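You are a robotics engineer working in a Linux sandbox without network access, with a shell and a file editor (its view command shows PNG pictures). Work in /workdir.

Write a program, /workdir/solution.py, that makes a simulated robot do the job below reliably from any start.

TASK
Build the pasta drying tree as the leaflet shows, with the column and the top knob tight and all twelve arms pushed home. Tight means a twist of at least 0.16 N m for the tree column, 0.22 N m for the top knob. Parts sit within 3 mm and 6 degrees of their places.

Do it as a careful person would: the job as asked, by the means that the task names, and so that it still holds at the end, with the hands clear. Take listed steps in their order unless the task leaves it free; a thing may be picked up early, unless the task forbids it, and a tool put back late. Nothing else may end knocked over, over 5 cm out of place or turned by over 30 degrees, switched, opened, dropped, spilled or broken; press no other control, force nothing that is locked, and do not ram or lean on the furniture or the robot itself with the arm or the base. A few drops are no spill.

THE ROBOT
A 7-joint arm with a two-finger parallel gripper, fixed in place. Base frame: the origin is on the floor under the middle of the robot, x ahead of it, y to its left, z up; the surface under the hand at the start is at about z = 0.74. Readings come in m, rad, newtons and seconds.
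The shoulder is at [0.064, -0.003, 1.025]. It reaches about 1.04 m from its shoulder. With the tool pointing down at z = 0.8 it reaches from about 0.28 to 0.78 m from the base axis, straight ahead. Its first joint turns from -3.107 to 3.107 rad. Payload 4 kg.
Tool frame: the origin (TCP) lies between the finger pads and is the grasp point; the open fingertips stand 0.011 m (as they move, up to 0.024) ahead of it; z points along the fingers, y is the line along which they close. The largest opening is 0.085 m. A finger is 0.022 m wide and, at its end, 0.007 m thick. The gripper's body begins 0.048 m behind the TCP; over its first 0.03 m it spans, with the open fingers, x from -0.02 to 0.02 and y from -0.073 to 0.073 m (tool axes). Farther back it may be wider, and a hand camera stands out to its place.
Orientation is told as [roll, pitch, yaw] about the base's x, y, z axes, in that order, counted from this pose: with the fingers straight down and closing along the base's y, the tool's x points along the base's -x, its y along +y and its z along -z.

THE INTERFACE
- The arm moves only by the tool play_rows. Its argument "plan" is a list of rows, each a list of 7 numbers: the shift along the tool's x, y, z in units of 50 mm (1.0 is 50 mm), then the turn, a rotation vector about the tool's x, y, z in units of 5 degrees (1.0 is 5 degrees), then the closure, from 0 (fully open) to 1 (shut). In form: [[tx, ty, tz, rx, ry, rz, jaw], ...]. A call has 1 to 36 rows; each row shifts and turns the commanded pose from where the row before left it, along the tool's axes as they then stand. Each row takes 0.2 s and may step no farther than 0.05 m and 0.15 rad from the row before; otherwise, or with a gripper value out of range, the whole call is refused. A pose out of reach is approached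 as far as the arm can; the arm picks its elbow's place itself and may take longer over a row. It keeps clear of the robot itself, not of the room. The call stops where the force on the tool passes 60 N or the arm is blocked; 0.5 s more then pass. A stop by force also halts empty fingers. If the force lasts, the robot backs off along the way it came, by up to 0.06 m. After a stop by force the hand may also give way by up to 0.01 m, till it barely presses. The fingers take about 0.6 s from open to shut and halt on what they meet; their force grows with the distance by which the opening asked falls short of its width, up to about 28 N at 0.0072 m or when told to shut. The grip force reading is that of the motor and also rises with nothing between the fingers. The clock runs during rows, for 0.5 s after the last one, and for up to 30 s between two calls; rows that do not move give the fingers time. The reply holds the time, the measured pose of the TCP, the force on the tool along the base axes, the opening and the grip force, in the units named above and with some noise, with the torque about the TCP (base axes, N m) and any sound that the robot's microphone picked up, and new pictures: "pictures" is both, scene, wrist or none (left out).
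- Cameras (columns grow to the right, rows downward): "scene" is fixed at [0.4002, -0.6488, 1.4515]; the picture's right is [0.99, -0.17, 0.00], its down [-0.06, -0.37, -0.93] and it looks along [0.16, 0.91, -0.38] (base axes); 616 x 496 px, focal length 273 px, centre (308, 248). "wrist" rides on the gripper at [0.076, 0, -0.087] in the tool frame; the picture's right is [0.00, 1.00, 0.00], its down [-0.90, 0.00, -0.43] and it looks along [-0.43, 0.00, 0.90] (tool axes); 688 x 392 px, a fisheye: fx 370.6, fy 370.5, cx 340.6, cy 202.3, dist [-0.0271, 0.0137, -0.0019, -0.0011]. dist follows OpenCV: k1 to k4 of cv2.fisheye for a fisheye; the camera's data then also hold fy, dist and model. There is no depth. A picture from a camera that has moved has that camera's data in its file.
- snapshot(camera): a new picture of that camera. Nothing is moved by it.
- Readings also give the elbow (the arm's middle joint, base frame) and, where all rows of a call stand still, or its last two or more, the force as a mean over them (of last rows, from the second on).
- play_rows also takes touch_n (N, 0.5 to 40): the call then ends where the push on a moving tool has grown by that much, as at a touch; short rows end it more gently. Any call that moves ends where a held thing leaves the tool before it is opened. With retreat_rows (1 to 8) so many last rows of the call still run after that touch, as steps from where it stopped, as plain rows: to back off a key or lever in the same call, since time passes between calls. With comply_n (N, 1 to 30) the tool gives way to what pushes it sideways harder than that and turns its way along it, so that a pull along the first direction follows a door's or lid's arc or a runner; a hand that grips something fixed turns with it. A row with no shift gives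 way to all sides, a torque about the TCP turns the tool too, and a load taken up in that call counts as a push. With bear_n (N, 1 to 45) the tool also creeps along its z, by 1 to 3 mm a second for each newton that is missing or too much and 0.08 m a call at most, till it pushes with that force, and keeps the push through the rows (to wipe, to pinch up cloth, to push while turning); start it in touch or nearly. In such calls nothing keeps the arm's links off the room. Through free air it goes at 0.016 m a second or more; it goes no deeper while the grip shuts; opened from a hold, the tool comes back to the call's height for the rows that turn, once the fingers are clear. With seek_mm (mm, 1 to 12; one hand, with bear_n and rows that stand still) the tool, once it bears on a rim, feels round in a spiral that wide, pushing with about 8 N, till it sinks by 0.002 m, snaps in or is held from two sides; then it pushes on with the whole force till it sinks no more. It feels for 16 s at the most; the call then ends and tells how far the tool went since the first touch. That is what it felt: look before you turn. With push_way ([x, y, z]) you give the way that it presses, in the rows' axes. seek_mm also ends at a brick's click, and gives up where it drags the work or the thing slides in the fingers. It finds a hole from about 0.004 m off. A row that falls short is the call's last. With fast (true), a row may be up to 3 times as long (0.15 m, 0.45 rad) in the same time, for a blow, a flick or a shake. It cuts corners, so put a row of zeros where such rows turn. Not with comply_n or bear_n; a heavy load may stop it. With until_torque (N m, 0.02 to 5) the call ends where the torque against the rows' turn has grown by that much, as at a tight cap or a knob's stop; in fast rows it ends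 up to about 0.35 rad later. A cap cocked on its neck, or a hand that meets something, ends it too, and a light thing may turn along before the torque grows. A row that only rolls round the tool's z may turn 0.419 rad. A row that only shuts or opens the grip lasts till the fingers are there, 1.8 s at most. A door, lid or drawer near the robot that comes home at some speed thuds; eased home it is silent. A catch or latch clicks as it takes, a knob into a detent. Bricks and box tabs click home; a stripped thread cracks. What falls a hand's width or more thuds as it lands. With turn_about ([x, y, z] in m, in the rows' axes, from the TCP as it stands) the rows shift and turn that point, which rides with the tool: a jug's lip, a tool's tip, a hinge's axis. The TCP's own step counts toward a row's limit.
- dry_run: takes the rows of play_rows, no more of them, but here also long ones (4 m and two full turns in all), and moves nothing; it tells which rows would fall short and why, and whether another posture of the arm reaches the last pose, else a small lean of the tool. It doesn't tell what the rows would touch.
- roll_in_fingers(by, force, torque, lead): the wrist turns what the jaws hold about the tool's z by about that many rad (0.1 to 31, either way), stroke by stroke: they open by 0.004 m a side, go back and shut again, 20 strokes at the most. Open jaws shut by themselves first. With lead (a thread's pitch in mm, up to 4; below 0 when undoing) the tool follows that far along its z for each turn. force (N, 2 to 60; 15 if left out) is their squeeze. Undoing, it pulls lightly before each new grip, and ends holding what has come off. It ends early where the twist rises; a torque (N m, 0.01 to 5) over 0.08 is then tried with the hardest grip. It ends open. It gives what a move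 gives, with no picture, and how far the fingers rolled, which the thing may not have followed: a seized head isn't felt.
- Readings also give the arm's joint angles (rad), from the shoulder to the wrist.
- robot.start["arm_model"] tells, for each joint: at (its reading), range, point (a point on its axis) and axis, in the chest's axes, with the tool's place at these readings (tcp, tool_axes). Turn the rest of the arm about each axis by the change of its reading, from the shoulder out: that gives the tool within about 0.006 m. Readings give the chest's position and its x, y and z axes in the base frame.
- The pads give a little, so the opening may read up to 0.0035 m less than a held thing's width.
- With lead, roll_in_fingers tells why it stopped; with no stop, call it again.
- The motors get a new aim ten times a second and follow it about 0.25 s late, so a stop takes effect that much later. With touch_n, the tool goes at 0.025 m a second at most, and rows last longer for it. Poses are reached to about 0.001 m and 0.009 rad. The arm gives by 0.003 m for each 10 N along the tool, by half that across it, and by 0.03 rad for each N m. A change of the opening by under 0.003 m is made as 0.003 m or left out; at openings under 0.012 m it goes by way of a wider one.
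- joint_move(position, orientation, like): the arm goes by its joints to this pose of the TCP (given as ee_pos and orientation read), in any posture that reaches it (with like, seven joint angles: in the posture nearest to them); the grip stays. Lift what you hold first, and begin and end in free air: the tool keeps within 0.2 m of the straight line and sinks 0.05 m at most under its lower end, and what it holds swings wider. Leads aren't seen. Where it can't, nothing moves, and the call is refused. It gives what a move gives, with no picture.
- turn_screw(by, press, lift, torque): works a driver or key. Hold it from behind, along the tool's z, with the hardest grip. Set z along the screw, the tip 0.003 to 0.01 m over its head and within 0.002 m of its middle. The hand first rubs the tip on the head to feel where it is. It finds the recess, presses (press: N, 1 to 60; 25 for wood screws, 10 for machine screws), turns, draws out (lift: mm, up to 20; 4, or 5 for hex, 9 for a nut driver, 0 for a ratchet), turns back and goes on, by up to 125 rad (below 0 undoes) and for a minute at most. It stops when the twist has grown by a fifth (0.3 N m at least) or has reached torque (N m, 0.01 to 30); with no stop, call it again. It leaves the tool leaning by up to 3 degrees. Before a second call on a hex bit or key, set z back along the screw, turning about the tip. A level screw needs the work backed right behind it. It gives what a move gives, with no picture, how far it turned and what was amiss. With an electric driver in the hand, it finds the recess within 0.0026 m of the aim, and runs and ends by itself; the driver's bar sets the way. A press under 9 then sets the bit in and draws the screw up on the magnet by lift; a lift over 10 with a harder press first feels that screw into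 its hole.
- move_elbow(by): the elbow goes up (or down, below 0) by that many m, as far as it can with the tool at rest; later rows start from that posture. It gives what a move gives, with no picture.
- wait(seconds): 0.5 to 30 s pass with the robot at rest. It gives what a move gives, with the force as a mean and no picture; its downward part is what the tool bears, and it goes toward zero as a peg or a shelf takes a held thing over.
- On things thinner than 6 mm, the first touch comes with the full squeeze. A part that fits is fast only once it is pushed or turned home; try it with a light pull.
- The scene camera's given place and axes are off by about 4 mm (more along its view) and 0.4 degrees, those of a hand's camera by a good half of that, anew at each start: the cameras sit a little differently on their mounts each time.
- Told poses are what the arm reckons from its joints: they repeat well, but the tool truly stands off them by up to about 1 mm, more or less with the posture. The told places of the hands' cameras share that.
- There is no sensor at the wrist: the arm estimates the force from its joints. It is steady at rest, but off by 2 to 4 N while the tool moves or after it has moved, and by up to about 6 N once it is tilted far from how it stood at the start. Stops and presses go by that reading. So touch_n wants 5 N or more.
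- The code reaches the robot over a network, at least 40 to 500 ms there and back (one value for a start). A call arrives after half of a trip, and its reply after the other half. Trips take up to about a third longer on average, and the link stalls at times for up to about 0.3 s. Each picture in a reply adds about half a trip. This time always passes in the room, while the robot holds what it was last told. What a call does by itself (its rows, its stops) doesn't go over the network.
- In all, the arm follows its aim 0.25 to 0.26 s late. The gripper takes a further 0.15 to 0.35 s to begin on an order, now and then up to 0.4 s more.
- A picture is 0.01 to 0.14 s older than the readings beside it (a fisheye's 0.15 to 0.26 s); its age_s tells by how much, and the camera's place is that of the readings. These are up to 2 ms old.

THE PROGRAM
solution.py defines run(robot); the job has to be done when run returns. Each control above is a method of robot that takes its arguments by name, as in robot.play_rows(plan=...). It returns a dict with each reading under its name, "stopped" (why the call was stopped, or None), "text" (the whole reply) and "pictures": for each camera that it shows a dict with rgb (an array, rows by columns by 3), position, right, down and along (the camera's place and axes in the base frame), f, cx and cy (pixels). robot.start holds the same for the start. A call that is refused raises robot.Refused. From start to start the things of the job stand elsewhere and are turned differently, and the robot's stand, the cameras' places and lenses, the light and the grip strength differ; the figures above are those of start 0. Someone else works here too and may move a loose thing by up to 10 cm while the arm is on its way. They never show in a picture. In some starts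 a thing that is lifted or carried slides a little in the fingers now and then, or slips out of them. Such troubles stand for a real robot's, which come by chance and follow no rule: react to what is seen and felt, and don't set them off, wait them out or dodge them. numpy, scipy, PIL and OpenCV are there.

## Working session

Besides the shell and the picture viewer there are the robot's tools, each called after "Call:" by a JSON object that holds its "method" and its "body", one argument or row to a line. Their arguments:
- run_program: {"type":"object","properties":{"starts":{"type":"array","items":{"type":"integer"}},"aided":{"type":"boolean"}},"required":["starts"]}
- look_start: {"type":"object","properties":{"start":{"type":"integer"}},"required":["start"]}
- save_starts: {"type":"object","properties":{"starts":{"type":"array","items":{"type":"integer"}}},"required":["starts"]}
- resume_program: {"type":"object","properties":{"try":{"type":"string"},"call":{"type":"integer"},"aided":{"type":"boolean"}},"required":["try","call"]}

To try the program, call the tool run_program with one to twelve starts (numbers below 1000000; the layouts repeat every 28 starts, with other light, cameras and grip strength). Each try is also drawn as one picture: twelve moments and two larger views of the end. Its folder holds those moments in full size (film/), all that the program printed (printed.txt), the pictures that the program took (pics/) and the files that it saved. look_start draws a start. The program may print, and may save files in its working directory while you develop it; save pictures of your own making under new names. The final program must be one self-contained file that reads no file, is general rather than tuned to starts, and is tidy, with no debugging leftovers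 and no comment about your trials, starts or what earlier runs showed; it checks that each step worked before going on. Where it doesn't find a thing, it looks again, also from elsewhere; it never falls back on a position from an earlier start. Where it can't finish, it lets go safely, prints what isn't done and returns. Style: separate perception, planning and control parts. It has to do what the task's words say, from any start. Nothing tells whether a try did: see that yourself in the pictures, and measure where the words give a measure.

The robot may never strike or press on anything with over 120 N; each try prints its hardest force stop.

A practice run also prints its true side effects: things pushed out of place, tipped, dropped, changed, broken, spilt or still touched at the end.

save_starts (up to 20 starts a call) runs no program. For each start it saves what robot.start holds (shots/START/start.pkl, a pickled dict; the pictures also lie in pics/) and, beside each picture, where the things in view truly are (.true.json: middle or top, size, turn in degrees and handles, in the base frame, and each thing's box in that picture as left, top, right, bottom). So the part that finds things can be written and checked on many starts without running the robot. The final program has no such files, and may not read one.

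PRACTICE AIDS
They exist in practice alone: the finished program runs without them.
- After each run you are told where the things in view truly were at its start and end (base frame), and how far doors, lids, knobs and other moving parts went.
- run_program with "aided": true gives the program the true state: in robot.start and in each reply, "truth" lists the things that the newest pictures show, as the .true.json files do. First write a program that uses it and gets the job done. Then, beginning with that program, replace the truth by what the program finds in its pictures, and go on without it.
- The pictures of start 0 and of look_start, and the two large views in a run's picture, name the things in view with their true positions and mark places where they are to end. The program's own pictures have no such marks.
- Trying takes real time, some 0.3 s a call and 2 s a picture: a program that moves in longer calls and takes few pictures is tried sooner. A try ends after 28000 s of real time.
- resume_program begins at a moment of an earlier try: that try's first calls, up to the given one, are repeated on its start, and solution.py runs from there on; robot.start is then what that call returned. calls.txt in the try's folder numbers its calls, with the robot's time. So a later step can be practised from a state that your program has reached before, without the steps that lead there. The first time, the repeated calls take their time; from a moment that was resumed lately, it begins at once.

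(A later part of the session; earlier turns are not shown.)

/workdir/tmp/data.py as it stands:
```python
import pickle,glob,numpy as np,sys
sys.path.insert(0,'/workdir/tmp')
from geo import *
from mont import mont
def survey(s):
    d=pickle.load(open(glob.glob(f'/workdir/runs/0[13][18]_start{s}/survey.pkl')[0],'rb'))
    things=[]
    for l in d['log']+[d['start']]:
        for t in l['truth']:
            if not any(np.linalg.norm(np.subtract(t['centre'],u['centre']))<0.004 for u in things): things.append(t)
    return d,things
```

```bash
cd /workdir && cat src/50*.py src/60*.py
```

```text
# ======================================================================================
# Planning: grasps
# ======================================================================================

def grasp(kind, lean, out, level, camera_high=False):
    """The tool's pose in a part's frame, with the wrist leaning from the part's z towards its x.

    The middle of the fingertips stands at x = out and z = level.
    """
    axes = tool_axes(0.0, lean) @ about(2, np.pi * camera_high)
    return holding(fingertip_reach(kind.grip_width) * UP, (out, 0, level), axes)


@functools.cache
def grasp_choices(kind):
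    """A stack of grasps for this kind of part, and how much each is disliked."""
    choices = []
    if kind is ARM:
        for tilt, level, bite, high in itertools.product(
                np.arange(-0.6, 0.61, 0.15), (0.08, 0.095, 0.11, 0.125, 0.145), (0.002, 0.004, 0.009), (True, False)):
            out = PAD_WIDTH / 2 * abs(np.sin(tilt)) - bite
            cost = 0.5 * abs(tilt) + 4 * abs(level - 0.1) + 0.3 * (not high) + 0.3 * (bite < 0.003) + 0.05 * (bite < 0.005)
            choices.append((grasp(kind, np.pi / 2 + tilt, out, level, high), cost))
    elif kind is COLUMN:
        for lean, level in itertools.product((0.7, 0.85, 1.05, 1.3), (0.055, 0.07)):
            choices.append((grasp(kind, lean, -0.009, level), 0.3 * abs(lean - 0.85) + 3 * abs(level - 0.07)))
    elif kind is KNOB:
        for lean, high in itertools.product((0.0, 0.25, 0.5, 0.8), (False, True)):
            level = KNOB_CENTRE - 0.012 * np.cos(lean) + 0.003 * np.sin(lean)
            choices.append((grasp(kind, lean, -0.008 * np.sin(lean), level, high), lean + 0.05 * high))
    else:
        for lean, depth, high in itertools.product((0.0, 0.35, 0.65, 0.8, 0.95), (0.009, 0.004), (False, True)):
            level = 0.004 + PAD_WIDTH / 2 * np.sin(lean)
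            cost = 0.5 * abs(lean - 0.8) + 0.1 * (depth < 0.005) + 0.3 * high
            choices.append((grasp(kind, lean, -depth * np.sin(lean), level, high), cost))
    grasps, body = stack([pose for pose, _ in choices]), body_spheres(kind.grip_width)
    free = clearance(carried(grasps, body), body[:, 3], [Part(kind, upright(np.zeros(3)))]) > 0.002
    return grasps[free], np.array([cost for _, cost in choices])[free]


def open_width(kind):
    """The opening with which the fingers come up to a part."""
    return kind.grip_width + (0.014 if kind is ARM else 0.022)


def turned_frames(pose, rolls):
    """The pose turned about its z: all round if it stands, else by the rolls from x up."""
    if abs(pose.axis[2]) > 0.7:
        return pose @ spin(np.radians(np.arange(0, 360, 15)))
    return Pose(pose.p, axes_along(pose.axis)) @ spin(np.pi + np.array(rolls))


@dataclass
class Target:
    """A place for a part: its pose there, and the straight way in as the shift back out."""
    pose: Pose
    way_out: np.ndarray
    keyed: bool = False     # only quarter turns about its z are alike


@dataclass
class Pick:
    part: Part
    frame: Pose             # the part's pose, turned or reversed so that the grasp applies
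    grasp: Pose
    score: float

    @property
    def tool(self):
        return self.frame @ self.grasp

    def following(self, part):
        """The same pick for a better estimate of the part."""
        return replace(self, part=part, frame=part.pose @ self.part.pose.inverse() @ self.frame)


@dataclass
class Held:
    """A part in the hand, with the tool's pose in its frame."""
    kind: Kind
    grasp: Pose

    def part(self, tool):
        return Part(self.kind, tool @ self.grasp.inverse())

    def spheres(self):
        return self.part(upright(np.zeros(3))).spheres()


class GraspPlanner:
    """Rates tool poses: an ease of 1 is comfortable, one of 0 or less is not possible."""

    BACK_OFF, LIFT, RETREAT = 0.08, 0.06, 0.05
    PICK_ROLLS = (0, -0.1, 0.1, -0.2, 0.2, -0.4, 0.4)
    PLACE_ROLLS = (0, -0.25, 0.25, -0.5, 0.5, -0.8, 0.8)

    def __init__(self, kinematics, scene):
        self.kin, self.scene = kinematics, scene

    def ease(self, stations, without=()):
        """The least ease over the stations, which are pairs of a stack of poses and an opening."""
        shape = stations[0][0].p.shape[:-1]
        flat = [Pose(poses.p.reshape(-1, 3), np.broadcast_to(poses.R, shape + (3, 3)).reshape(-1, 3, 3))
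                for poses, _ in stations]
        postures = [self.kin.inverse(poses) for poses in flat]
        ease = np.minimum(1, np.min([self.kin.margin(q) for q in postures], 0) / 0.25)
        ease[np.ptp([q[:, 5] for q in postures], axis=0) > np.pi] = -1
        grounds, uprights = self.scene.grounds(), self.scene.uprights(*without)
        for poses, q, (_, opening) in zip(flat, postures, stations):
            alive = np.flatnonzero(ease > 0)
            if len(alive):
                fingers = finger_spheres(opening)
                pts = carried(poses[alive], fingers)
                ease[alive] = np.min([
                    ease[alive],
                    (clearance(pts, fingers[:, 3], grounds) - 0.0008) / 0.001,
                    (clearance(pts, fingers[:, 3], uprights) - 0.001) / 0.005,
                    (self.kin.gaps(q[alive], body_spheres(opening), grounds + uprights) - 0.003) / 0.012], 0)
        return ease.reshape(shape)

    def pick_ease(self, part, poses):
        wide, shut = open_width(part.kind), part.kind.grip_width
        return self.ease([(poses, shut), (poses, wide), (poses.advanced(-0.03), wide),
                          (poses.advanced(-self.BACK_OFF), wide), (poses.shifted(self.LIFT * UP), shut)], [part])

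    def place_ease(self, kind, target, poses):
        wide, shut = open_width(kind), kind.grip_width
        ease = self.ease([(poses, wide), (poses.shifted(target.way_out), shut),
                          (poses.shifted(target.way_out / 2), shut), (poses.advanced(-self.RETREAT), wide)])
        spheres = Part(kind, target.pose.shifted(target.way_out)).spheres()
        room = clearance(spheres[None, :, :3], spheres[:, 3], self.scene.fixtures())[0]
        return np.minimum(ease, (room - 0.003) / 0.02)

    def placing_table(self, kind, targets):
        """For each grasp the ease of the best target; a keyed part may turn out to have any yaw."""
        grasps, best = grasp_choices(kind)[0], []
        for target in targets:
            ease = self.place_ease(kind, target, turned_frames(target.pose, self.PLACE_ROLLS)[None] @ grasps[:, None])
            best.append(ease.reshape(len(ease), 4, -1).max(1).min(1) if target.keyed else ease.max(1))
        return np.max(best, 0)

    def best_pick(self, part, placing, posture):
        """The best pick of the part, given the ease of placing it with each grasp; or None."""
        grasps, costs = grasp_choices(part.kind)
        useful = np.flatnonzero(placing > 0)
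        ends = [part.pose] + ([part.reversed()] if part.kind.reversible and not part.standing else [])
        best = None
        for end in ends if len(useful) else ():
            frames = turned_frames(end, self.PICK_ROLLS)
            poses = frames[None] @ grasps[useful][:, None]
            ease, later, roll = self.pick_ease(part, poses), placing[useful, None], self.kin.inverse(poses)[..., 5]
            score = np.minimum(ease, later) + 0.3 * (ease + later) - costs[useful, None] - 0.01 * np.abs(roll - posture[5])
            score -= 0.0 if part.standing else 0.5 * np.abs(self.PICK_ROLLS)
            score[ease <= 0] = -np.inf
            g, f = np.unravel_index(np.argmax(score), score.shape)
            if ease[g, f] > 0 and (best is None or score[g, f] > best.score):
                best = Pick(part, frames[f], grasps[useful[g]], float(score[g, f]))
        return best

    def next_pick(self, kind, placing, posture):
        """The pick to do next: an easy one of a part that was seen well; the tree's surroundings first."""
        def merit(pick):
            from_tree = level_distance(pick.part.middle, self.scene.base.middle)
            return min(pick.score, 1.2) + 2 * min(pick.part.support, 0.6) - 3 * min(from_tree, 0.36)

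        picks = [self.best_pick(part, placing, posture) for part in self.scene.of_kind(kind) if not self.covered(part)]
        return max(filter(None, picks), key=merit, default=None)

    def covered(self, part):
        """Whether another loose part lies across this one."""
        spheres = part.spheres()
        others = [other for other in self.scene.loose if other is not part and other.middle[2] > part.middle[2]]
        return clearance(spheres[None, :, :3] + 0.012 * UP, spheres[:, 3], others)[0] < -0.003

    def placings(self, held, targets, posture):
        """Pairs of a target and the pose in which the held part can be brought there, best first."""
        options = []
        for target in targets:
            quarters = target.pose @ spin(np.arange(4) * np.pi / 2)
            frames = quarters if target.keyed else turned_frames(target.pose, self.PLACE_ROLLS)
            poses = frames @ held.grasp
            ease = self.place_ease(held.kind, target, poses)
            score = ease - 0.02 * np.abs(self.kin.inverse(poses)[:, 5] - posture[5]) - 0.6 * (1 + poses.axis[:, 2])
            options += [(score[i], target, frames[i]) for i in np.flatnonzero(ease > 0)]
        return [option[1:] for option in sorted(options, key=lambda option: -option[0])]

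    def free_places(self, kind, near):
        """Targets on the bare table for putting a part aside, the nearest to a point first."""
        table, half = self.scene.table, ARM.length / 2 if kind is ARM else kind.radius
        grid = np.meshgrid(*(np.arange(0.06 - h, h - 0.05, 0.03) for h in table.half[:2]), [0.012])
        spots = table.pose.world(np.stack(grid, -1).reshape(-1, 3))
        spots = spots[np.abs(self.kin.range_of(spots) - 0.5) < 0.2]
        turns = np.arange(8) * np.pi / 4 if kind is ARM else [0.0]
        obstacles, options = self.scene.uprights() + self.scene.racks + [Wall(table.pose.world(-table.half * (1, 0, 0)), table.pose.R[:, 0])], []
        for turn in turns:
            way = heading(turn) * (kind is ARM)
            room = clearance(spots[:, None] + np.outer(np.linspace(-half, half, 7), way), kind.radius, obstacles)
            for spot, gap in zip(spots[room > 0.02], room[room > 0.02]):
                pose = Pose(at_height(spot - half * way, TABLE_Z + ARM.radius), axes_along(way)) if kind is ARM \
                    else upright(at_height(spot, TABLE_Z))
                options.append((level_distance(spot, near) - 8 * gap, Target(pose, self.LIFT * UP)))
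        return [target for _, target in sorted(options, key=lambda option: option[0])[:60:3]]

    def best_viewpoints(self, poses, costs, opening, load=None):
        """Those of the poses that have room, best first."""
        q = self.kin.inverse(poses)
        spheres = hand_spheres(opening) if load is None else np.vstack([hand_spheres(opening), load])
        ease = np.minimum(self.kin.margin(q) / 0.15, (self.kin.gaps(q, spheres, self.scene.obstacles()) - 0.012) / 0.02)
        return [poses[i] for i in np.argsort(costs - np.minimum(ease, 1)) if ease[i] > 0]

    def first_hub_yaw(self):
        """The yaw of the bottom hub at which the hardest of the twelve arms is easiest to fit."""
        def ease(yaw):
            tables = [self.placing_table(ARM, [target]) for level in range(3)
                      for target in hole_targets(hub_seat(self.scene, level, yaw + level * HUB_STAGGER))]
            return min(np.maximum(table, 0).mean() for table in tables)

        return max(self.kin.bearing_of(self.scene.base.middle) + np.radians(np.arange(0, 90, 15)), key=ease)


def stack_height(level):
    return TABLE_Z + BASE_HEIGHT + SHOULDER_HEIGHT + level * (HUB.length + SPACER.length)


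def hub_seat(scene, level, yaw):
    return upright(scene.on_axis(stack_height(level)), yaw)


def hole_target(hub_pose, quarter):
    """The place of an arm in one of the holes of a hub."""
    way = heading(bearing(hub_pose.R[:, 0]) + quarter * np.pi / 2)
    return Target(Pose(hub_pose.advanced(HUB.length / 2).p + HOLE_BOTTOM * way, axes_along(way)), 0.03 * way)


def hole_targets(hub_pose):
    return [hole_target(hub_pose, quarter) for quarter in range(4)]


def aimed_at(point, side, lean, distance, down=0.35, across=0.0):
    """The tool pose that has the point so far from the hand camera, at these angles off the tool's z."""
    ray = about(1, -down) @ about(0, -across) @ UP
    return holding(CAMERA_PLACE + distance * ray, point, tool_axes(side, lean))


def search_offsets(first, second, step, rings):
    """Shifts in the plane of two directions, from the middle outwards."""
    cells = itertools.product(range(-rings, rings + 1), repeat=2)
    cells = sorted(cells, key=lambda cell: (np.hypot(cell[0], 1.1 * cell[1]), cell))
    return [step * (a * first + b * second) for a, b in cells if np.hypot(a, b) <= rings + 0.3]


# ======================================================================================
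# Control: rows for the arm and the fingers
# ======================================================================================

class Arm:
    """Turns poses and paths into rows and keeps the latest readings."""

    SHIFT_UNIT, TURN_UNIT, MAX_ROWS = 0.05, np.radians(5), 36

    def __init__(self, robot):
        self.robot = robot
        self.kin = Kinematics(robot.start)
        self.closure = 0.0
        self.read(robot.start)
        self.aim = self.pose

    def read(self, reply):
        self.reply = reply
        self.pose = Pose(np.array(reply["ee_pos"]),
                         Rotation.from_euler("xyz", reply["orientation"]).as_matrix() @ TOOL_DOWN)
        self.opening = reply["width"]
        self.force = np.array(reply["force"])
        return reply

    def posture(self):
        """The elbow-up posture for the present pose, on the winding that the wrist really has."""
        q = self.kin.inverse(self.pose)
        roll = self.reply["joint angles"][6]
        q[5] = roll + wrap(q[5] - roll)
        return q

    def play(self, poses, **options):
        """Steps the commanded pose through the poses; returns why it stopped early, or None."""
        for first in range(0, len(poses), self.MAX_ROWS):
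            rows = []
            for pose in poses[first:first + self.MAX_ROWS]:
                shift = self.aim.local(pose.p) / self.SHIFT_UNIT
                turn = turn_vector(self.aim.R.T @ pose.R) / self.TURN_UNIT
                rows.append([float(v) for v in (*shift, *turn, self.closure)])
                self.aim = pose
            reply = self.read(self.robot.play_rows(plan=rows, **options))
            shift, turn = self.aim.gap(self.pose)
            if reply["stopped"] or shift > 0.015 or turn > 0.05:
                self.aim = self.pose
                return reply["stopped"] or FELL_SHORT
        return None

    def line(self, start, goal, step=0.04, turn=0.13):
        """Poses along the straight line, at most one step apart."""
        shift, angle = start.gap(goal)
        count = int(max(1, np.ceil(shift / step), np.ceil(angle / turn)))
        return [start.towards(goal, (i + 1) / count) for i in range(count)]

    def push(self, goal, step=0.003, **options):
        """Goes straight towards a goal at which something may be in the way."""
        return self.play(self.line(self.aim, goal, step) + [goal], **options)

    def move(self, goal, step=0.02):
        """Goes straight to a goal through free air."""
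        if stop := self.play(self.line(self.aim, goal, step) + [goal]):
            raise Trouble(f"a straight move was stopped: {stop}")
        self.aim = self.aim.towards(self.pose, 0.6)

    def travel(self, goal, obstacles, load=None, opening=None):
        """Goes to the goal round the obstacles; load is spheres for a held thing."""
        spheres = hand_spheres(max(self.opening, opening or 0.0))
        if load is not None:
            spheres = np.vstack([spheres, load])
        q_goal = self.kin.inverse(goal)
        if self.kin.margin(q_goal) < -0.06:
            raise NoWay("a pose is out of reach")
        if opening is not None:
            self.closure = self.closure_for(opening)
        for _ in range(3):
            self.keep_elbow_up()
            legs = RoadMap(self.kin, self.posture(), q_goal, spheres, obstacles).legs()
            if legs is None:
                raise NoWay("there is no clear path to a pose")
            stop = self.play(self.paced(legs, goal))
            if stop not in (None, FELL_SHORT):
                raise Trouble(f"the arm was stopped on its way: {stop}")
            self.aim = self.aim.towards(self.pose, 0.6)
            if self.pose.gap(goal)[0] < 0.008 and stop is None:
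                return
        raise NoWay("the arm fell short of a pose")

    def paced(self, legs, goal):
        """Row poses along dense legs, with a rest at each corner."""
        poses = []
        for leg in legs:
            shifts = np.linalg.norm(np.diff(leg.p, axis=0), axis=1) / 0.04
            turns = np.linalg.norm(turn_vector(leg.R[1:] @ np.swapaxes(leg.R[:-1], 1, 2)), axis=1) / 0.13
            effort = np.r_[0, np.cumsum(np.maximum(shifts, turns))]
            for mark in np.linspace(0, effort[-1], int(np.ceil(effort[-1])) + 1)[1:]:
                index = np.interp(mark, effort, np.arange(len(effort)))
                low = min(int(index), len(effort) - 2)
                pose = leg[low].towards(leg[low + 1], index - low)
                poses += self.line(poses[-1] if poses else self.aim, pose, 0.049, 0.148)
            poses += poses[-1:]
        return poses[:-1] + self.line(poses[-1] if poses else self.aim, goal) + [goal]

    def keep_elbow_up(self, slack=0.09):
        """Paths are planned for the elbow at its highest, but it drifts aside as the arm moves."""
        if np.linalg.norm(self.kin.forward(self.posture())[0] - self.reply["elbow"]) > slack:
            self.read(self.robot.move_elbow(by=0.3))
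            self.aim = self.aim.towards(self.pose, 0.6)

    @staticmethod
    def closure_for(opening):
        return float(np.clip(1 - opening / MAX_OPENING, 0, 1))

    def grip(self, opening):
        self.closure = self.closure_for(opening)
        self.play([self.aim])
        return self.opening

    def roll(self, angle, pitch):
        """Rolls the held thing clockwise in the fingers; they end a little open."""
        reply = self.read(self.robot.roll_in_fingers(by=angle, force=20, torque=0.1, lead=1000 * pitch))
        self.aim, self.closure = self.pose, self.closure_for(self.opening)
        return reply

    def picture(self):
        """A picture of the hand camera, taken once the arm is at rest."""
        self.play([self.aim], pictures="wrist")
        return self.reply["pictures"]["wrist"]
```

```bash
cd /workdir && cat src/70*.py src/80*.py
```

```text
# ======================================================================================
# Control: looking
# ======================================================================================

class Eyes:
    """Takes the hand camera to where it is needed and keeps the scene up to date."""

    SWEEP_STEP, SWEEP_HEIGHT, SAFE_HEIGHT = np.radians(17), 1.175, 1.04
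    SWEEPS = ((0.52, 0.0, 0.0), (0.44, 0.5, 0.35), (0.56, 0.25, -0.3), (0.38, 0.75, 0.0))

    def __init__(self, arm):
        self.arm, self.kin, self.camera = arm, arm.kin, HandCamera()
        self.scene = self.planner = None
        self.bearings, self.sweeps = [], itertools.cycle(self.SWEEPS)

    def look(self):
        picture = self.arm.picture()
        if self.camera.table_tint is None:
            self.camera.learn_tint([picture])
        return View(self.camera, picture, self.arm.opening)

    def look_from(self, poses, costs, held=None, opening=None):
        """A view from the best of the poses that can be reached."""
        load = held and held.spheres()
        for pose in self.planner.best_viewpoints(stack(poses), np.array(costs), opening or self.arm.opening, load)[:4]:
            try:
                self.arm.travel(pose, self.scene.obstacles(), load, opening)
            except NoWay:
                continue
            return self.look()
        raise NoWay("there is no room to look from")

    def look_at(self, point, side, lean, distance, held=None, across=(0.0,)):
        """A view of the point, as nearly as there is room from this side, with this lean and from so far."""
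        options = list(itertools.product(np.radians(np.arange(-180, 180, 15)), (0, -0.2, 0.2, -0.45), (0, 0.05, 0.11), across))
        poses = [aimed_at(point, side + a, lean + b, distance + c, across=d) for a, b, c, d in options]
        return self.look_from(poses, [abs(a) + 1.5 * abs(b) + 4 * c for a, b, c, _ in options], held)

    def look_down_on(self, point, turn, distance):
        """A view from straight above, with the camera on this side as seen from the robot."""
        options = list(itertools.product(np.radians(np.arange(-150, 151, 15)), (0.3, 0.15, 0.45), (0, 0.05, 0.12, 0.2)))
        poses = [aimed_at(point, self.kin.bearing_of(point) + a, -b, distance + c, b) for a, b, c in options]
        return self.look_from(poses, [abs(a - turn) + abs(b - 0.3) + 8 * c for a, b, c in options], opening=MAX_OPENING)

    def station(self, at, distance, twist, height):
        return holding(CAMERA_PLACE, at_height(self.kin.shoulder + distance * heading(at), height),
                       tool_axes(at - np.pi / 2 + twist))

    def first_sweep(self):
        """Views along an arc over the table: to the left, then to the right, as far as the table goes."""
        arm, views = self.arm, []
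        arm.move(Pose(at_height(arm.pose.p, max(arm.pose.p[2], self.SAFE_HEIGHT + 0.06)), arm.pose.R))
        first, (distance, _, twist) = self.kin.bearing_of(arm.pose.p), next(self.sweeps)
        for steps, ahead in ((range(8), (0.45, 2.0)), (range(-1, -8, -1), (-1.0, 0.08))):
            for at in first + self.SWEEP_STEP * np.array(steps):
                arm.travel(self.station(at, distance, twist, self.SWEEP_HEIGHT), [Wall(self.SAFE_HEIGHT * UP, UP)])
                views.append(self.look())
                self.bearings.append(at)
                seen = wrap(self.kin.bearing_of(table_points(views[-1:], self.kin.shoulder)) - at)
                if np.sum((seen > ahead[0]) & (seen < ahead[1])) < 200:
                    break
        self.camera.learn_tint([view.picture for view in views])
        return [View(self.camera, view.picture, MAX_OPENING) for view in views]

    def sweep(self):
        """Views along the arc again, each time from somewhere else."""
        distance, phase, twist = next(self.sweeps)
        height = max([self.SWEEP_HEIGHT] + [part.reversed().p[2] + 0.14 for part in self.scene.mounted])
        bearings, views = np.sort(self.bearings) + (phase - 0.5) * self.SWEEP_STEP, []
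        for at in bearings[::1 if self.kin.bearing_of(self.arm.pose.p) < bearings.mean() else -1]:
            with contextlib.suppress(NoWay):
                poses = [self.station(at, distance - less, twist, height) for less in (0, 0.06)]
                views.append(self.look_from(poses, (0, 0.5), opening=MAX_OPENING))
        if not views:
            raise Trouble("there is no way to look over the table")
        return views

    def survey(self):
        """Finds the table and all that is on it, and the camera's mounting error."""
        views, shoulder = self.first_sweep(), self.kin.shoulder
        table = find_table(views, shoulder)
        leaflet = find_leaflet(views, table)
        self.scene = Scene(shoulder, table, leaflet, [])
        self.planner = GraspPlanner(self.kin, self.scene)
        self.scene.racks = find_racks([view.without(self.scene.screens()) for view in views], table)
        finder = Finder(views, self.scene)
        self.calibrate(finder.standing(BASE)[:1] + finder.standing(HUB)[:3], views)
        self.take_stock(views)
        while not self.scene.of_kind(COLUMN) and len(views) < 3 * len(self.bearings):
            views += self.sweep()
            self.take_stock(views)
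        if not self.scene.of_kind(COLUMN):
            raise Trouble("the column was not found")
        close = [self.look_down_on(self.scene.base.middle, turn, distance)
                 for turn, distance in ((-2.2, 0.33), (-1.6, 0.22), (0.0, 0.22), (1.6, 0.22), (2.2, 0.33))]
        self.calibrate([self.scene.base] + self.scene.of_kind(HUB) + self.scene.of_kind(SPACER), views + close)
        self.take_stock(views)

    def calibrate(self, parts, views):
        fit = OutlineFit(parts, [sliding(0.01)] * len(parts), views, calibrate=True)
        fit.run(0.012)
        fit.run(0.004)

    def take_stock(self, views):
        """Finds the racks, the base and the parts that are still loose."""
        scene = self.scene
        scene.racks = find_racks([view.without(scene.screens()) for view in views], scene.table) or scene.racks
        finder = Finder(views, scene)
        if scene.mounted:
            self.follow_tree(views)
        elif bases := finder.standing(BASE):
            scene.base = bases[0]
        else:
            raise Trouble("the base was not found")
        scene.loose = []
        for kind, count in KIT.items():
            if left := count - len(scene.built(kind)):
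                scene.loose += (finder.arms() if kind is ARM else finder.standing(kind))[:left]

    def follow_tree(self, views):
        """Finds the base under the tree, wherever it stands now."""
        bases = Finder(views, replace(self.scene, mounted=[])).standing(BASE, 0.35)
        if bases and level_distance(bases[0].middle, self.scene.base.middle) > 0.004:
            self.scene.move_tree(bases[0].middle - self.scene.base.middle)

    def refit(self, part, views):
        """A better estimate of a loose part, which takes its place in the scene."""
        views = [view.without([thing for thing in self.scene.mounted if thing.middle[2] > part.middle[2]]) for view in views]
        ways = sliding(0.005) if part.standing else floating(part, (0.005, 0.005, 0.003), 0.04)
        better = fitted(part, ways, views, 0.007)
        trace("refit", part.kind.name, better.support, (better.middle - part.middle) * 1e3, better.middle)
        if better.support < (0.4 if part.kind is ARM else 0.55):
            raise Trouble(f"the {part.kind.name} is no longer where it was seen")
        self.scene.loose[self.scene.loose.index(part)] = better
        return better

    def locate_base(self):
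        """Measures the bare base from above."""
        scene = self.scene
        view = self.look_down_on(scene.base.middle, wrap(self.arm.posture()[5]), 0.22)
        base = fitted(scene.base, sliding(0.005), [view.without(scene.of_kind(COLUMN))], 0.006)
        trace("base", base.support, (base.middle - scene.base.middle) * 1e3)
        if base.support < 0.6:
            raise Trouble("the base is no longer where it was seen")
        scene.base = base

    def locate_tree(self, views, deviation=0.002, hidden=()):
        """Measures where the tree's axis stands, by the outline of the column and what is stacked on it."""
        scene = self.scene
        tree = stacked(scene.built(COLUMN, HUB, SPACER))
        found = fitted(tree, sliding(deviation), [view.without([*scene.built(ARM), *hidden]) for view in views], 0.006)
        trace("tree", found.support, (found.pose.p - tree.pose.p) * 1e3, found.pose.p)
        if found.support < 0.5:
            raise Trouble("the tree is no longer where it was seen")
        scene.move_tree(found.pose.p - tree.pose.p)

    def locate_rod(self, view, held):
        """Measures where the rod's top stands, from a view over the held part."""
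        scene = self.scene
        rod = Part(ROD, upright(scene.on_axis(stack_height(0))))
        view = view.without([held.part(self.arm.pose)] + scene.built(HUB, SPACER))
        found = fitted(rod, sliding(0.001), [view], 0.004)
        trace("rod", found.support, (found.pose.p - rod.pose.p) * 1e3)
        if found.support > 0.5:
            scene.move_tree(found.pose.p - rod.pose.p)
        return found.support > 0.5

    def measure_yaw(self, hub, views):
        """Turns the hub in the scene to where its holes are seen; returns whether they were."""
        turn, contrast = hole_yaw(hub, views)
        trace("yaw", np.degrees(turn), contrast, np.degrees(bearing(hub.pose.R[:, 0]) + turn) % 90)
        if contrast > 0.2:
            hub.pose = hub.pose @ spin(turn)
        return contrast > 0.2

    def check_held(self, held, view):
        """The held part as the view shows it; it may have slid or tipped between the pads."""
        tool = self.arm.pose
        expected = held.part(tool)
        across, along, forward = tool.R.T[[1, 0, 2]]
        lever = expected.middle - tool.p
        ways = np.c_[freedom([0.002 * along, 0.002 * forward]), 0.05 * np.r_[np.cross(across, lever), across]]
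        found = fitted(expected, ways, [view], 0.006)
        shift = max(np.linalg.norm(found.pose.p - expected.pose.p), np.linalg.norm(found.reversed().p - expected.reversed().p))
        trace("held", held.kind.name, support(expected, [view]), found.support, tool.R.T @ (found.pose.p - expected.pose.p) * 1e3,
              np.degrees(turn_vector(found.pose.R @ expected.pose.R.T) @ across))
        return held


# ======================================================================================
# Control: handling the parts
# ======================================================================================

class Hands:
    """Picks parts up, fits them and lets them go."""

    def __init__(self, arm, eyes):
        self.arm, self.eyes, self.scene, self.planner = arm, eyes, eyes.scene, eyes.planner
        self.held = None

    def go(self, pose, opening=None):
        self.arm.travel(pose, self.scene.obstacles(), self.held and self.held.spheres(), opening)
        if self.held:
            self.feel_grip()

    def feel_grip(self):
        kind = self.held.kind
        if abs(self.arm.opening - kind.grip_width + 0.001) > 0.004:
            self.held = None
            raise Trouble(f"the fingers are {self.arm.opening * 1000:.0f} mm apart and do not hold the {kind.name}")

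    def fetch(self, kind, targets):
        """Picks up a part of this kind with a grasp that suits one of the targets."""
        placing = self.planner.placing_table(kind, targets)
        pick = self.planner.next_pick(kind, placing, self.arm.posture())
        if pick is None:
            raise Trouble(f"no {kind.name} is found where it can be picked up")
        self.pick_up(self.examined(pick))

    def examined(self, pick):
        """Goes to the start of the pick and corrects it by close views of the part."""
        kind, views = pick.part.kind, []
        start = pick.tool.advanced(-self.planner.BACK_OFF)
        if not pick.part.standing:
            options = list(itertools.product((-0.09, 0.09, -0.06, 0.06), (0.02, 0.07, 0.14)))
            poses = [start.shifted(aside * start.R[:, 1] + rise * UP) for aside, rise in options]
            costs = [3 * (rise - abs(aside)) for aside, rise in options]
            views.append(self.eyes.look_from(poses, costs, opening=open_width(kind)))
        elif kind is HUB and start.axis[2] < -0.85:
            views.append(self.eyes.look_at(pick.part.middle, bearing(start.R[:, 0]), 0.5, 0.17))
        self.go(start, open_width(kind))
        views.append(self.eyes.look())
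        pick = pick.following(self.eyes.refit(pick.part, views))
        if self.planner.pick_ease(pick.part, stack([pick.tool]))[0] < -0.5:
            raise Trouble(f"there is no room for the fingers at the {kind.name}")
        if kind is HUB and not self.eyes.measure_yaw(pick.part, views):
            raise Trouble("the holes of the hub are not seen")
        return pick

    def pick_up(self, pick):
        arm, part = self.arm, pick.part
        self.approach(pick.tool)
        error = pick.tool.inverse() @ arm.pose
        grasp = pick.grasp @ Pose(error.p * (1, 0, 1), about(1, turn_vector(error.R)[1]))
        arm.grip(0)
        self.held = Held(part.kind, part.pose.inverse() @ pick.frame @ grasp if part.kind is HUB else grasp)
        self.feel_grip()
        self.scene.loose.remove(part)
        arm.move(arm.aim.shifted(self.planner.LIFT * UP), step=0.012)
        self.feel_grip()

    def approach(self, pose):
        """Brings the open fingers round a part, the last stretch ready to stop at a touch."""
        self.arm.move(pose.advanced(-0.035))
        if self.arm.push(pose, step=0.005, touch_n=9) and self.arm.pose.gap(pose)[0] > 0.003:
            self.arm.move(pose.advanced(-0.05))
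            raise Trouble("the fingers met something on their way to a part")

    def let_go(self, kind):
        """Opens the fingers and draws them back."""
        self.held = None
        self.arm.grip(open_width(kind))
        self.arm.move(self.arm.aim.advanced(-self.planner.RETREAT), step=0.012)

    def bring(self, targets):
        """Carries the held part to the way in of a target; returns the target and the part's pose there."""
        for target, frame in self.planner.placings(self.held, targets, self.arm.posture())[:6]:
            with contextlib.suppress(NoWay):
                self.go((frame @ self.held.grasp).shifted(target.way_out))
                return target, frame
        raise Trouble(f"the {self.held.kind.name} cannot be brought to its place as it is held")

    def foot(self):
        return self.held.part(self.arm.pose).pose.p

    def put_aside(self):
        """Sets the held part down on a free spot of the table."""
        arm, held = self.arm, self.held
        _, frame = self.bring(self.planner.free_places(held.kind, arm.pose.p))
        arm.move((frame @ held.grasp).shifted(0.012 * UP), step=0.012)
        arm.push((frame @ held.grasp).shifted(0.0005 * UP), step=0.002, touch_n=6)
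        self.let_go(held.kind)
        self.scene.loose.append(Part(held.kind, frame, 1.0))

    def find_post(self, frame, top, depth):
        """Lowers the held part until the post with this top is in its bore; returns its tool pose at the frame."""
        arm, grasp = self.arm, self.held.grasp
        along = unit(np.cross(UP, arm.pose.R[:, 1]))
        for offset in search_offsets(along, np.cross(UP, along), 0.0018, 2):
            seated = (frame @ grasp).shifted(offset)
            above = seated.shifted((top + 0.004 - frame.p[2]) * UP)
            arm.move(above)
            arm.push(above.shifted(-(0.004 + depth) * UP), step=0.002, touch_n=6)
            self.feel_grip()
            trace("peck", offset * 1e3, (self.foot()[2] - top) * 1e3, arm.force)
            if self.foot()[2] < top - 0.0045:
                return seated
            arm.move(above)
        raise Trouble(f"the {self.held.kind.name} does not go on its post")

    def on_rod(self, target, depth):
        """Starts the held part on the rod; returns its pose at the target and the tool's pose for that."""
        _, frame = self.bring([target])
        view = self.eyes.look()
        self.held = self.eyes.check_held(self.held, view)
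        self.eyes.locate_rod(view, self.held)
        frame = Pose(self.scene.on_axis(frame.p[2]), frame.R)
        return frame, self.find_post(frame, stack_height(0) + ROD.length, depth)

    def slide_on(self, target):
        """Puts the held hub or spacer over the rod and lowers it onto the stack."""
        kind = self.held.kind
        frame, seated = self.on_rod(target, 0.012)
        for _ in range(3):
            if not self.arm.push(seated.shifted(0.002 * UP), step=0.005, touch_n=9):
                break
        trace("slid", (self.foot() - frame.p) * 1e3, self.arm.force)
        self.let_go(kind)
        self.scene.mounted.append(Part(kind, frame))

    def turning_grip(self, part, grasps, turn):
        """The best frame and grasp for turning a mounted part by this angle; earlier grasps are preferred."""
        frames, holds = turned_frames(part.pose, ())[None], stack(grasps)[:, None]
        stations = [((frames @ spin(share * turn) @ holds).advanced(back), open_width(part.kind))
                    for share in (0, 0.5, 1) for back in (0, -self.planner.RETREAT)]
        ease = self.planner.ease(stations, [part])
        roll = self.arm.kin.inverse(frames @ holds)[..., 5]
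        score = ease - 0.03 * np.abs(roll - self.arm.posture()[5]) - 0.1 * np.arange(len(grasps))[:, None]
        hold, frame = np.unravel_index(np.argmax(np.where(ease > 0, score, -np.inf)), ease.shape)
        if ease[hold, frame] <= 0:
            raise Trouble(f"there is no room to turn the {part.kind.name}")
        return frames[0, frame], grasps[hold]

    def turn_hub(self, hub, turn):
        """Turns a hub that sits on the rod."""
        holds = [grasp(HUB, lean, -0.005, level, high)
                 for lean, level in ((1.4, 0.013), (1.2, 0.01), (1.0, 0.007), (0.8, 0.004)) for high in (False, True)]
        frame, hold = self.turning_grip(hub, holds, turn)
        self.go((frame @ hold).advanced(-self.planner.RETREAT), open_width(HUB))
        self.approach(frame @ hold)
        self.arm.grip(0)
        self.arm.play([frame @ spin(angle) @ hold for angle in np.linspace(0, turn, int(abs(turn) / 0.06) + 2)[1:]])
        self.let_go(HUB)
        hub.pose = hub.pose @ spin(turn)

    def run_down(self, most):
        """Rolls what the upright fingers hold down its thread, until the twist rises or by most."""
        arm, rolled = self.arm, 0.0
        while rolled < most:
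            arm.keep_elbow_up(0.05)
            reply = arm.roll(min(max(most - rolled, 1.0), 12.0), THREAD_PITCH)
            trace("rolled", reply["text"].split("chest axes")[1].split("\n")[1:], arm.pose.p)
            rolled += max(reply["fingers rolled"], 1.0)
            if reply["stopped"]:
                return

    def tighten(self, part, holds, torque, stroke, strokes):
        """Turns a part slowly, grip after grip, until twice in a row a short turn meets the torque."""
        arm, firm = self.arm, 0
        frame, hold = self.turning_grip(part, holds, -stroke)
        self.go((frame @ hold).advanced(-self.planner.RETREAT), open_width(part.kind))
        self.approach(frame @ hold)
        for _ in range(strokes):
            if abs(arm.grip(0) - part.kind.grip_width + 0.001) > 0.004:
                break
            stop = arm.play([frame @ spin(-angle) @ hold for angle in np.arange(0.04, stroke, 0.04)], until_torque=torque + 0.08)
            turned = -turn_vector(arm.pose.R @ (frame @ hold).R.T)[2]
            trace("tighten", turned, stop, arm.reply["ft_torque"], arm.force)
            firm = firm + 1 if stop and stop != FELL_SHORT and turned < 0.35 else 0
            if firm == 2:
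                self.let_go(part.kind)
                return
            arm.grip(open_width(part.kind))
            arm.play([frame @ spin(-angle) @ hold for angle in np.linspace(turned, 0, int(abs(turned) / 0.1) + 2)[1:]])
        self.let_go(part.kind)
        raise Trouble(f"the {part.kind.name} does not get tight")

    def plug_in(self, frame):
        """Feels for the hole with the tip of the held arm and pushes the arm to the bottom of it."""
        arm, way = self.arm, frame.axis
        for offset in search_offsets(np.cross(UP, way), UP, 0.002, 2):
            home = (frame @ self.held.grasp).shifted(offset)
            outside = home.shifted((HUB.radius + 0.004 - HOLE_BOTTOM) * way)
            arm.move(outside, step=0.008)
            lag = self.press(home, way, HUB.radius - 0.006 - HOLE_BOTTOM)
            trace("probe", offset * 1e3, lag * 1e3, arm.force)
            if lag < 0.0018:
                break
            arm.move(outside, step=0.008)
        else:
            raise Trouble("the arm does not find its hole")
        self.press(home, way, 0.003, step=0.004)
        for depth in (-0.004, -0.006, -0.008, -0.011):
            lag = self.press(home, way, depth)
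            trace("home", depth * 1e3, lag * 1e3, arm.force)
            if lag > 0.002:
                break
        arm.push(home.shifted((depth + lag - 0.001) * way))
        self.let_go(ARM)

    def press(self, home, way, distance, step=0.002):
        """Aims so far before home along the way; returns how far the tool stays behind its aim."""
        goal = home.shifted(distance * way)
        self.arm.push(goal, step)
        return float((self.arm.pose.p - goal.p) @ way)
```

```bash
cd /workdir && cat src/90*.py exp/trace.py exp/common.py tmp/rundbg.py tmp/dbg.py; ls runs | tail -30
```

```text
# ======================================================================================
# The job
# ======================================================================================

class Job:
    """The steps of the leaflet. Each can be begun again after trouble."""

    ATTEMPTS, YAW_TOLERANCE = 6, np.radians(2)

    def __init__(self, arm, eyes):
        self.arm, self.eyes, self.scene, self.hands = arm, eyes, eyes.scene, Hands(arm, eyes)

    def steps(self):
        yield "setting the column on its stud", self.set_column
        yield "screwing the column down", self.spin_column
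        yield "tightening the column", self.tighten_column
        for level, name in enumerate(("bottom", "middle", "top")):
            yield f"fitting the {name} hub", functools.partial(self.fit_hub, level)
            yield f"fitting the {name} spacer", functools.partial(self.fit_spacer, level)
        yield "staggering the hubs", self.stagger_hubs
        yield "screwing the knob on", self.screw_knob
        yield "tightening the knob", self.tighten_knob
        for level, name in enumerate(("bottom", "middle", "top")):
            for count in range(4):
                yield f"fitting arm {count + 1} of the {name} hub", functools.partial(self.fit_arm, level, count)

    def work(self):
        """Does the steps in their order; returns the names of those that are not done."""
        steps = list(self.steps())
        for index, (name, step) in enumerate(steps):
            trace("STEP", name)
            if not self.persist(name, step):
                return [name for name, _ in steps[index:]]
        return []

    def persist(self, name, step):
        for attempt in range(self.ATTEMPTS):
            try:
                if attempt:
                    self.recover()
                step()
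                return True
            except Trouble as trouble:
                print(f"Trouble while {name}: {trouble}.")
                trace("TROUBLE", trouble)
        return False

    def recover(self):
        if self.hands.held:
            self.hands.put_aside()
        self.eyes.take_stock(self.eyes.sweep())

    def set_column(self):
        hands, top = self.hands, TABLE_Z + BASE_HEIGHT
        self.eyes.locate_base()
        target = Target(upright(self.scene.on_axis(top)), 0.04 * UP)
        hands.fetch(COLUMN, [target])
        _, frame = hands.bring([target])
        hands.held = self.eyes.check_held(hands.held, self.eyes.look())
        hands.find_post(frame, top + STUD_HEIGHT, FREE_DROP)
        hands.let_go(COLUMN)
        self.scene.mounted.append(Part(COLUMN, frame.shifted((STUD_HEIGHT - FREE_DROP) * UP)))

    def spin_column(self):
        hands, column = self.hands, self.scene.mounted[0]
        frame, hold = hands.turning_grip(column, [grasp(ROD, 0.0, 0.0, COLUMN.length - 0.035)], -1.5)
        start = frame @ hold
        hands.go(start.advanced(-0.06), 0.04)
        hands.approach(start)
        hands.run_down(32)
        hands.let_go(ROD)
        column.pose = upright(self.scene.on_axis(TABLE_Z + BASE_HEIGHT))

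    def tighten_column(self):
        column = self.scene.mounted[0]
        self.hands.tighten(column, [grasp(COLUMN, lean, -0.009, 0.07) for lean in (0.85, 0.7, 1.1)], COLUMN_TORQUE + 0.06, 0.9, 20)
        self.look_at_tree(column.pose.advanced(0.09).p)

    def look_at_tree(self, point):
        """Measures the tree from two sides; returns the views."""
        side = bearing(self.arm.pose.R[:, 0])
        turn = -1.2 * np.sign(self.arm.posture()[5])
        views = [self.eyes.look_at(point, side + offset, 0.6, 0.2) for offset in (0, turn)]
        self.eyes.locate_tree(views, 0.004)
        return views

    def rod_target(self, z, yaw=None):
        return Target(upright(self.scene.on_axis(z), yaw or 0.0), (stack_height(0) + ROD.length + 0.025 - z) * UP, yaw is not None)

    def fit_hub(self, level):
        hubs = self.scene.built(HUB)
        if len(hubs) == level:
            yaw = bearing(hubs[-1].pose.R[:, 0]) + HUB_STAGGER if hubs else self.eyes.planner.first_hub_yaw()
            target = self.rod_target(stack_height(level), yaw)
            self.hands.fetch(HUB, [target])
            self.hands.slide_on(target)
        view = self.eyes.look()
        self.eyes.locate_tree([view], 0.001)
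        self.eyes.measure_yaw(self.scene.built(HUB)[-1], [view])

    def fit_spacer(self, level):
        if len(self.scene.built(SPACER)) == level:
            target = self.rod_target(stack_height(level) + HUB.length)
            self.hands.fetch(SPACER, [target])
            self.hands.slide_on(target)
        self.eyes.locate_tree([self.eyes.look()], 0.001)

    def stagger_hubs(self):
        """Turns the hubs until each stands 30 degrees on from the one below."""
        hubs = self.scene.built(HUB)
        for _ in range(5):
            views = self.look_at_tree(hubs[1].middle)
            if not all([self.eyes.measure_yaw(hub, views) for hub in hubs]):
                raise Trouble("the holes of a hub are not seen")
            yaws = np.array([bearing(hub.pose.R[:, 0]) for hub in hubs])
            errors = wrap(yaws - yaws[0] - HUB_STAGGER * np.arange(3), np.pi / 2)
            errors -= np.median(errors)
            wrong = np.flatnonzero(np.abs(errors) > self.YAW_TOLERANCE)
            if not len(wrong):
                return
            self.hands.turn_hub(hubs[wrong[0]], -errors[wrong[0]])
        raise Trouble("the hubs do not stay staggered")

    def screw_knob(self):
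        hands = self.hands
        target = self.rod_target(stack_height(3))
        hands.fetch(KNOB, [target])
        frame, _ = hands.on_rod(target, FREE_DROP)
        hands.held = None
        self.scene.mounted.append(Part(KNOB, frame))
        hands.run_down(50)
        hands.let_go(KNOB)

    def tighten_knob(self):
        self.hands.tighten(self.scene.built(KNOB)[0], [grasp(KNOB, 0.0, 0.0, KNOB_CENTRE - 0.012)], KNOB_TORQUE, 1.4, 20)
        views = self.look_at_tree(self.scene.built(HUB)[1].middle)
        for hub in self.scene.built(HUB):
            self.eyes.measure_yaw(hub, views)

    def free_holes(self, hub):
        arms = self.scene.built(ARM)
        return [hole for hole in hole_targets(hub.pose) if all(arm.distance(hole.pose.advanced(0.03).p) > 0.01 for arm in arms)]

    def fit_arm(self, level, count):
        hands, eyes, hub = self.hands, self.eyes, self.scene.built(HUB)[level]
        hands.fetch(ARM, self.free_holes(hub))
        options = eyes.planner.placings(hands.held, self.free_holes(hub), self.arm.posture())
        if not options:
            raise Trouble("the arm cannot be brought to a hole as it is held")
        way = options[0][0].pose.axis
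        view = eyes.look_at(hub.middle, bearing(way), 0.5, 0.22, hands.held, (-0.35, 0.35))
        hands.feel_grip()
        hands.held = eyes.check_held(hands.held, view)
        eyes.locate_tree([view], 0.0015, [hands.held.part(self.arm.pose)])
        eyes.measure_yaw(hub, [view.without([hands.held.part(self.arm.pose)])])
        _, frame = hands.bring([max(self.free_holes(hub), key=lambda hole: hole.pose.axis @ way)])
        hands.plug_in(frame)
        mouth = frame.advanced(HUB.radius - HOLE_BOTTOM).p
        arm = Part(ARM, frame.turned(mouth, ARM_DROOP * np.cross(UP, frame.axis)))
        self.scene.mounted.append(arm)
        found = fitted(arm, freedom([0.003 * frame.axis], [0.02 * UP]), [eyes.look()], 0.005)
        trace("fitted arm", found.support, arm.pose.local(found.reversed().p) * 1e3)


def run(robot):
    arm = Arm(robot)
    eyes = Eyes(arm)
    eyes.survey()
    left = Job(arm, eyes).work()
    print("Not done: " + "; ".join(left) + "." if left else "The tree is built.")


import os, pickle, io, sys
np.set_printoptions(precision=4, suppress=True, linewidth=250)
_S = dict(robot=None, calls=0, time=0, truth=None, eyes=None, job=None)
class _P(pickle.Pickler):
    def persistent_id(s, o):
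        if isinstance(o, type) and globals().get(o.__name__) is o and o.__module__ == Pose.__module__: return ('c', o.__name__)
        if isinstance(o, Kind) and globals().get(o.name.upper()) is o: return ('c', o.name.upper())
def _state():
    e, j = _S['eyes'], _S['job']
    if e is None: return None
    b = io.BytesIO()
    _P(b).dump(dict(scene=e.scene, camera=e.camera, kin=e.kin, bearings=e.bearings, held=j and j.hands.held, aim=e.arm.aim, closure=e.arm.closure))
    return b.getvalue()
def trace(*a):
    def f(v):
        if isinstance(v, (float, np.floating)): return f"{v:.2f}"
        if isinstance(v, np.ndarray): return str(np.round(v, 4 if np.abs(v).max() < 1.3 and a[0] in ('refit', 'tree', 'rolled') else 1))
        return str(v)[:200]
    with open('trace.txt', 'a') as o: o.write(f"[{_S['calls']} {_S['time']:.0f}s] " + ' '.join(map(f, a)) + '\n')
    if a[0] in ('STEP', 'TROUBLE'):
        with open('states.pkl', 'ab') as o: pickle.dump((_S['calls'], str(a[1]), _state()), o)
class _Spy:
    def __init__(s, r): s.r = r; s.start = r.start; s.Refused = r.Refused
    def __getattr__(s, n):
        def call(**k):
            before = _state() if k.get('pictures') else None
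            r = getattr(s.r, n)(**k); _S['calls'] += 1; _S['time'] = r['time']
            odd = [l.split(';')[0] for l in r['text'].split('\n') if l.split(':')[0] not in ('time','ee_pos','orientation','force','ft_torque','width','grip_force','joint angles','elbow','chest position','chest axes','truth','mean force','joints allow a turn about the tool\'s z of') and not l.startswith('picture') and l.strip() and n != 'roll_in_fingers' and not (n == 'move_elbow' and l.startswith('out of reach')) and 'torque grew' not in l]
            if odd: trace('   !', n, ' | '.join(odd))
            with open('calls.pkl', 'ab') as o:
                pickle.dump(dict(n=n, i=_S['calls'], k={a: b for a, b in k.items() if a != 'plan'}, rows=len(k.get('plan', ())), r={a: b for a, b in r.items() if a != 'pictures'}, state=before, pic={a: b for a, b in r['pictures']['wrist'].items() if a != 'rgb'} if r.get('pictures') else None), o)
            return r
        return call
def _keep(cls, key):
    init = cls.__init__
    def new(self, *a, **k):
        init(self, *a, **k); _S[key] = self
    cls.__init__ = new
_keep(Eyes, 'eyes'); _keep(Job, 'job')
_run = run
def run(robot):
    _run(_Spy(robot))


import pickle
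np.set_printoptions(precision=4, suppress=True, linewidth=200)
def say(arm, label=''):
    r=arm.reply
    print(f"{label} t={r['time']:.1f} p={np.round(arm.pose.p,4)} F={r['force']} T={r['ft_torque']} w={r['width']} g={r['grip_force']} q={np.round(r['joint angles'],2)} stop={r['stopped']}", ' | '.join(l for l in r['text'].split('\n') if l.split(':')[0] not in ('time','ee_pos','orientation','force','ft_torque','width','grip_force','joint angles','elbow','chest position','chest axes','stopped','truth','mean force','joints allow a turn about the tool\'s z of') and not l.startswith('picture'))[:300])
def snap(arm):
    return arm.robot.snapshot(camera='wrist')
def truths(r,name=None):
    for t in r['truth']:
        if name is None or name in t['name']: print('   ',t['name'],t['centre'],t['yaw'],t['tilt'])
def near(r,p,d=0.13):
    print('    '+' ; '.join(f"{t['name'].split()[-1]} {t['centre']} y{t['yaw']:.0f} t{t['tilt']}" for t in r['truth'] if level_distance(t['centre'],p)<d))
def heard(arm): return [l for l in arm.reply['text'].split('\n') if 'sound' in l or 'heard' in l]
import sys; sys.path.insert(0,'/workdir/tmp')
import pickle, io, glob
import lib
from lib import *
from dbg import canvas, dots, draw, crop, mont
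np.set_printoptions(precision=4,suppress=True,linewidth=200)
class _U(pickle.Unpickler):
    def persistent_load(s,pid): return getattr(lib,pid[1])
def thaw(b): return None if b is None else _U(io.BytesIO(b)).load()
def stream(f):
    out=[]
    try:
        with open(f,'rb') as h:
            while True: out.append(pickle.load(h))
    except (EOFError,FileNotFoundError): pass
    return out
class Run:
    def __init__(s,name):
        s.dir=sorted(glob.glob(f'/workdir/runs/{name}*'))[0]
        s.calls={c['i']:c for c in stream(s.dir+'/calls.pkl')}
        s.states=stream(s.dir+'/states.pkl')
        s.pics=[i for i,c in s.calls.items() if c['pic']]
        s.files=dict(zip(s.pics,sorted(glob.glob(s.dir+'/pics/*_wrist.png'),key=lambda f:int(f.split('/')[-1].split('_')[0]))[1:]))
    def pose(s,i):
        r=s.calls[i]['r']; return Pose(np.array(r['ee_pos']),Rotation.from_euler('xyz',r['orientation']).as_matrix()@TOOL_DOWN)
    def state(s,i):
        c=s.calls.get(i)
        if c and c.get('state'): return thaw(c['state'])
        return thaw([b for k,_,b in s.states if k<=i][-1])
    def picture(s,i):
        p=dict(s.calls[i]['pic']); p['rgb']=cv2.imread(s.files[i])[...,::-1].copy(); return p
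    def view(s,i,camera=None):
        return View(camera or s.state(i)['camera'],s.picture(i),s.calls[i]['r']['width'])
    def truth(s,i,name=''):
        return [t for t in s.calls[i]['r'].get('truth',[]) if name in t['name']]
    def arm(s,i):
        st=s.state(i); a=Arm.__new__(Arm); a.kin=st['kin']; a.closure=st['closure']; a.read(s.calls[i]['r']); a.aim=a.pose; return a
import sys; sys.path.insert(0,'/workdir/tmp')
import data, geo
from mont import mont
from lib import *
import lib
np.set_printoptions(precision=4,suppress=True,linewidth=200)
def canvas(v,k=2): return cv2.resize(v.picture['rgb'][...,::-1],None,fx=k,fy=k,interpolation=cv2.INTER_CUBIC)
def dots(im,v,pts,col,k=2,r=1):
    for u in v.project(np.reshape(pts,(-1,3))): cv2.circle(im,(int((u[0]+.5)*k*16-8),int((u[1]+.5)*k*16-8)),r*16//2,col,-1,cv2.LINE_AA,4)
def draw(im,v,part,k=2,edges=True):
    e=find_edges(part,v,0)
    if e is None: return
    dots(im,v,e.points,(0,0,255),k,2)
    if edges: dots(im,v,(e.points+(e.offset*e.pixel_size)[:,None]*e.outward)[e.strength>.5],(0,255,0),k,2)
def crop(im,v,p,w,h,k=2):
    u=(v.project(np.reshape(p,(1,3)))[0]*k).astype(int); im=cv2.copyMakeBorder(im,h,h,w,w,0)
    return im[max(0,u[1]+h//2):u[1]+h//2+h,max(0,u[0]+w//2):u[0]+w//2+w].copy()
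def svs(s):
    d,th=data.survey(s); cam=HandCamera(); cam.learn_tint([l['pic'] for l in d['log']])
    return [View(cam,l['pic'],0.085) for l in d['log']],th,d
import pickle
KINDS={k.name:k for k in (BASE,COLUMN,HUB,SPACER,KNOB,ARM)}
def scene(s):
    sc,parts=pickle.load(open(f'/workdir/tmp/scene{s}.pkl','rb'))
    for p in parts: p.kind=KINDS[p.kind.name]
    sc.base=[p for p in parts if p.kind is BASE][0]
    sc.loose=[p for p in parts if p.kind is not BASE and (p.kind is not SPACER or p.support>0.6)]
    return sc,Kinematics(data.survey(s)[0]['start'])
def tree(sc):
    ax=sc.base.pose.p
    sc.mounted=[Part(COLUMN,upright(at_height(ax,TABLE_Z+BASE_HEIGHT)))]
    for l in range(3):
        sc.mounted+=[Part(HUB,upright(at_height(ax,hub_foot(l)))),Part(SPACER,upright(at_height(ax,hub_foot(l)+HUB.length)))]
    sc.mounted+=[Part(KNOB,upright(at_height(ax,hub_foot(3))))]
    sc.loose=sc.of_kind(ARM)
import glob
def cal(s):
    d=pickle.load(open(sorted(glob.glob(f'/workdir/runs/0[34][90]_start{s}/survey.pkl'))[-1],'rb'))
    cam=HandCamera(); cam.learn_tint([l['pic'] for l in d['log'] if l['tag']=='sweep'])
    things=[]
    for l in d['log']+[d['start']]:
        for t in l['truth']:
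            if not any(np.linalg.norm(np.subtract(t['centre'],u['centre']))<0.004 for u in things): things.append(t)
    vs=[View(cam,l['pic'],l['opening']) for l in d['log']]
    for v,l in zip(vs,d['log']): v.tag=l['tag']
    return cam,vs,things,d
027_start0
028_start0
029_start0
030_start0
031_start0
032_start0
033_start0
034_start0
035_start0
036_start0
037_start0
038_start10
038_start11
038_start12
038_start13
038_start7
038_start8
038_start9
039_start0
039_start1
039_start2
039_start3
039_start4
039_start5
039_start6
040_start0
041_start0
041_start1
041_start2
041_start3
```

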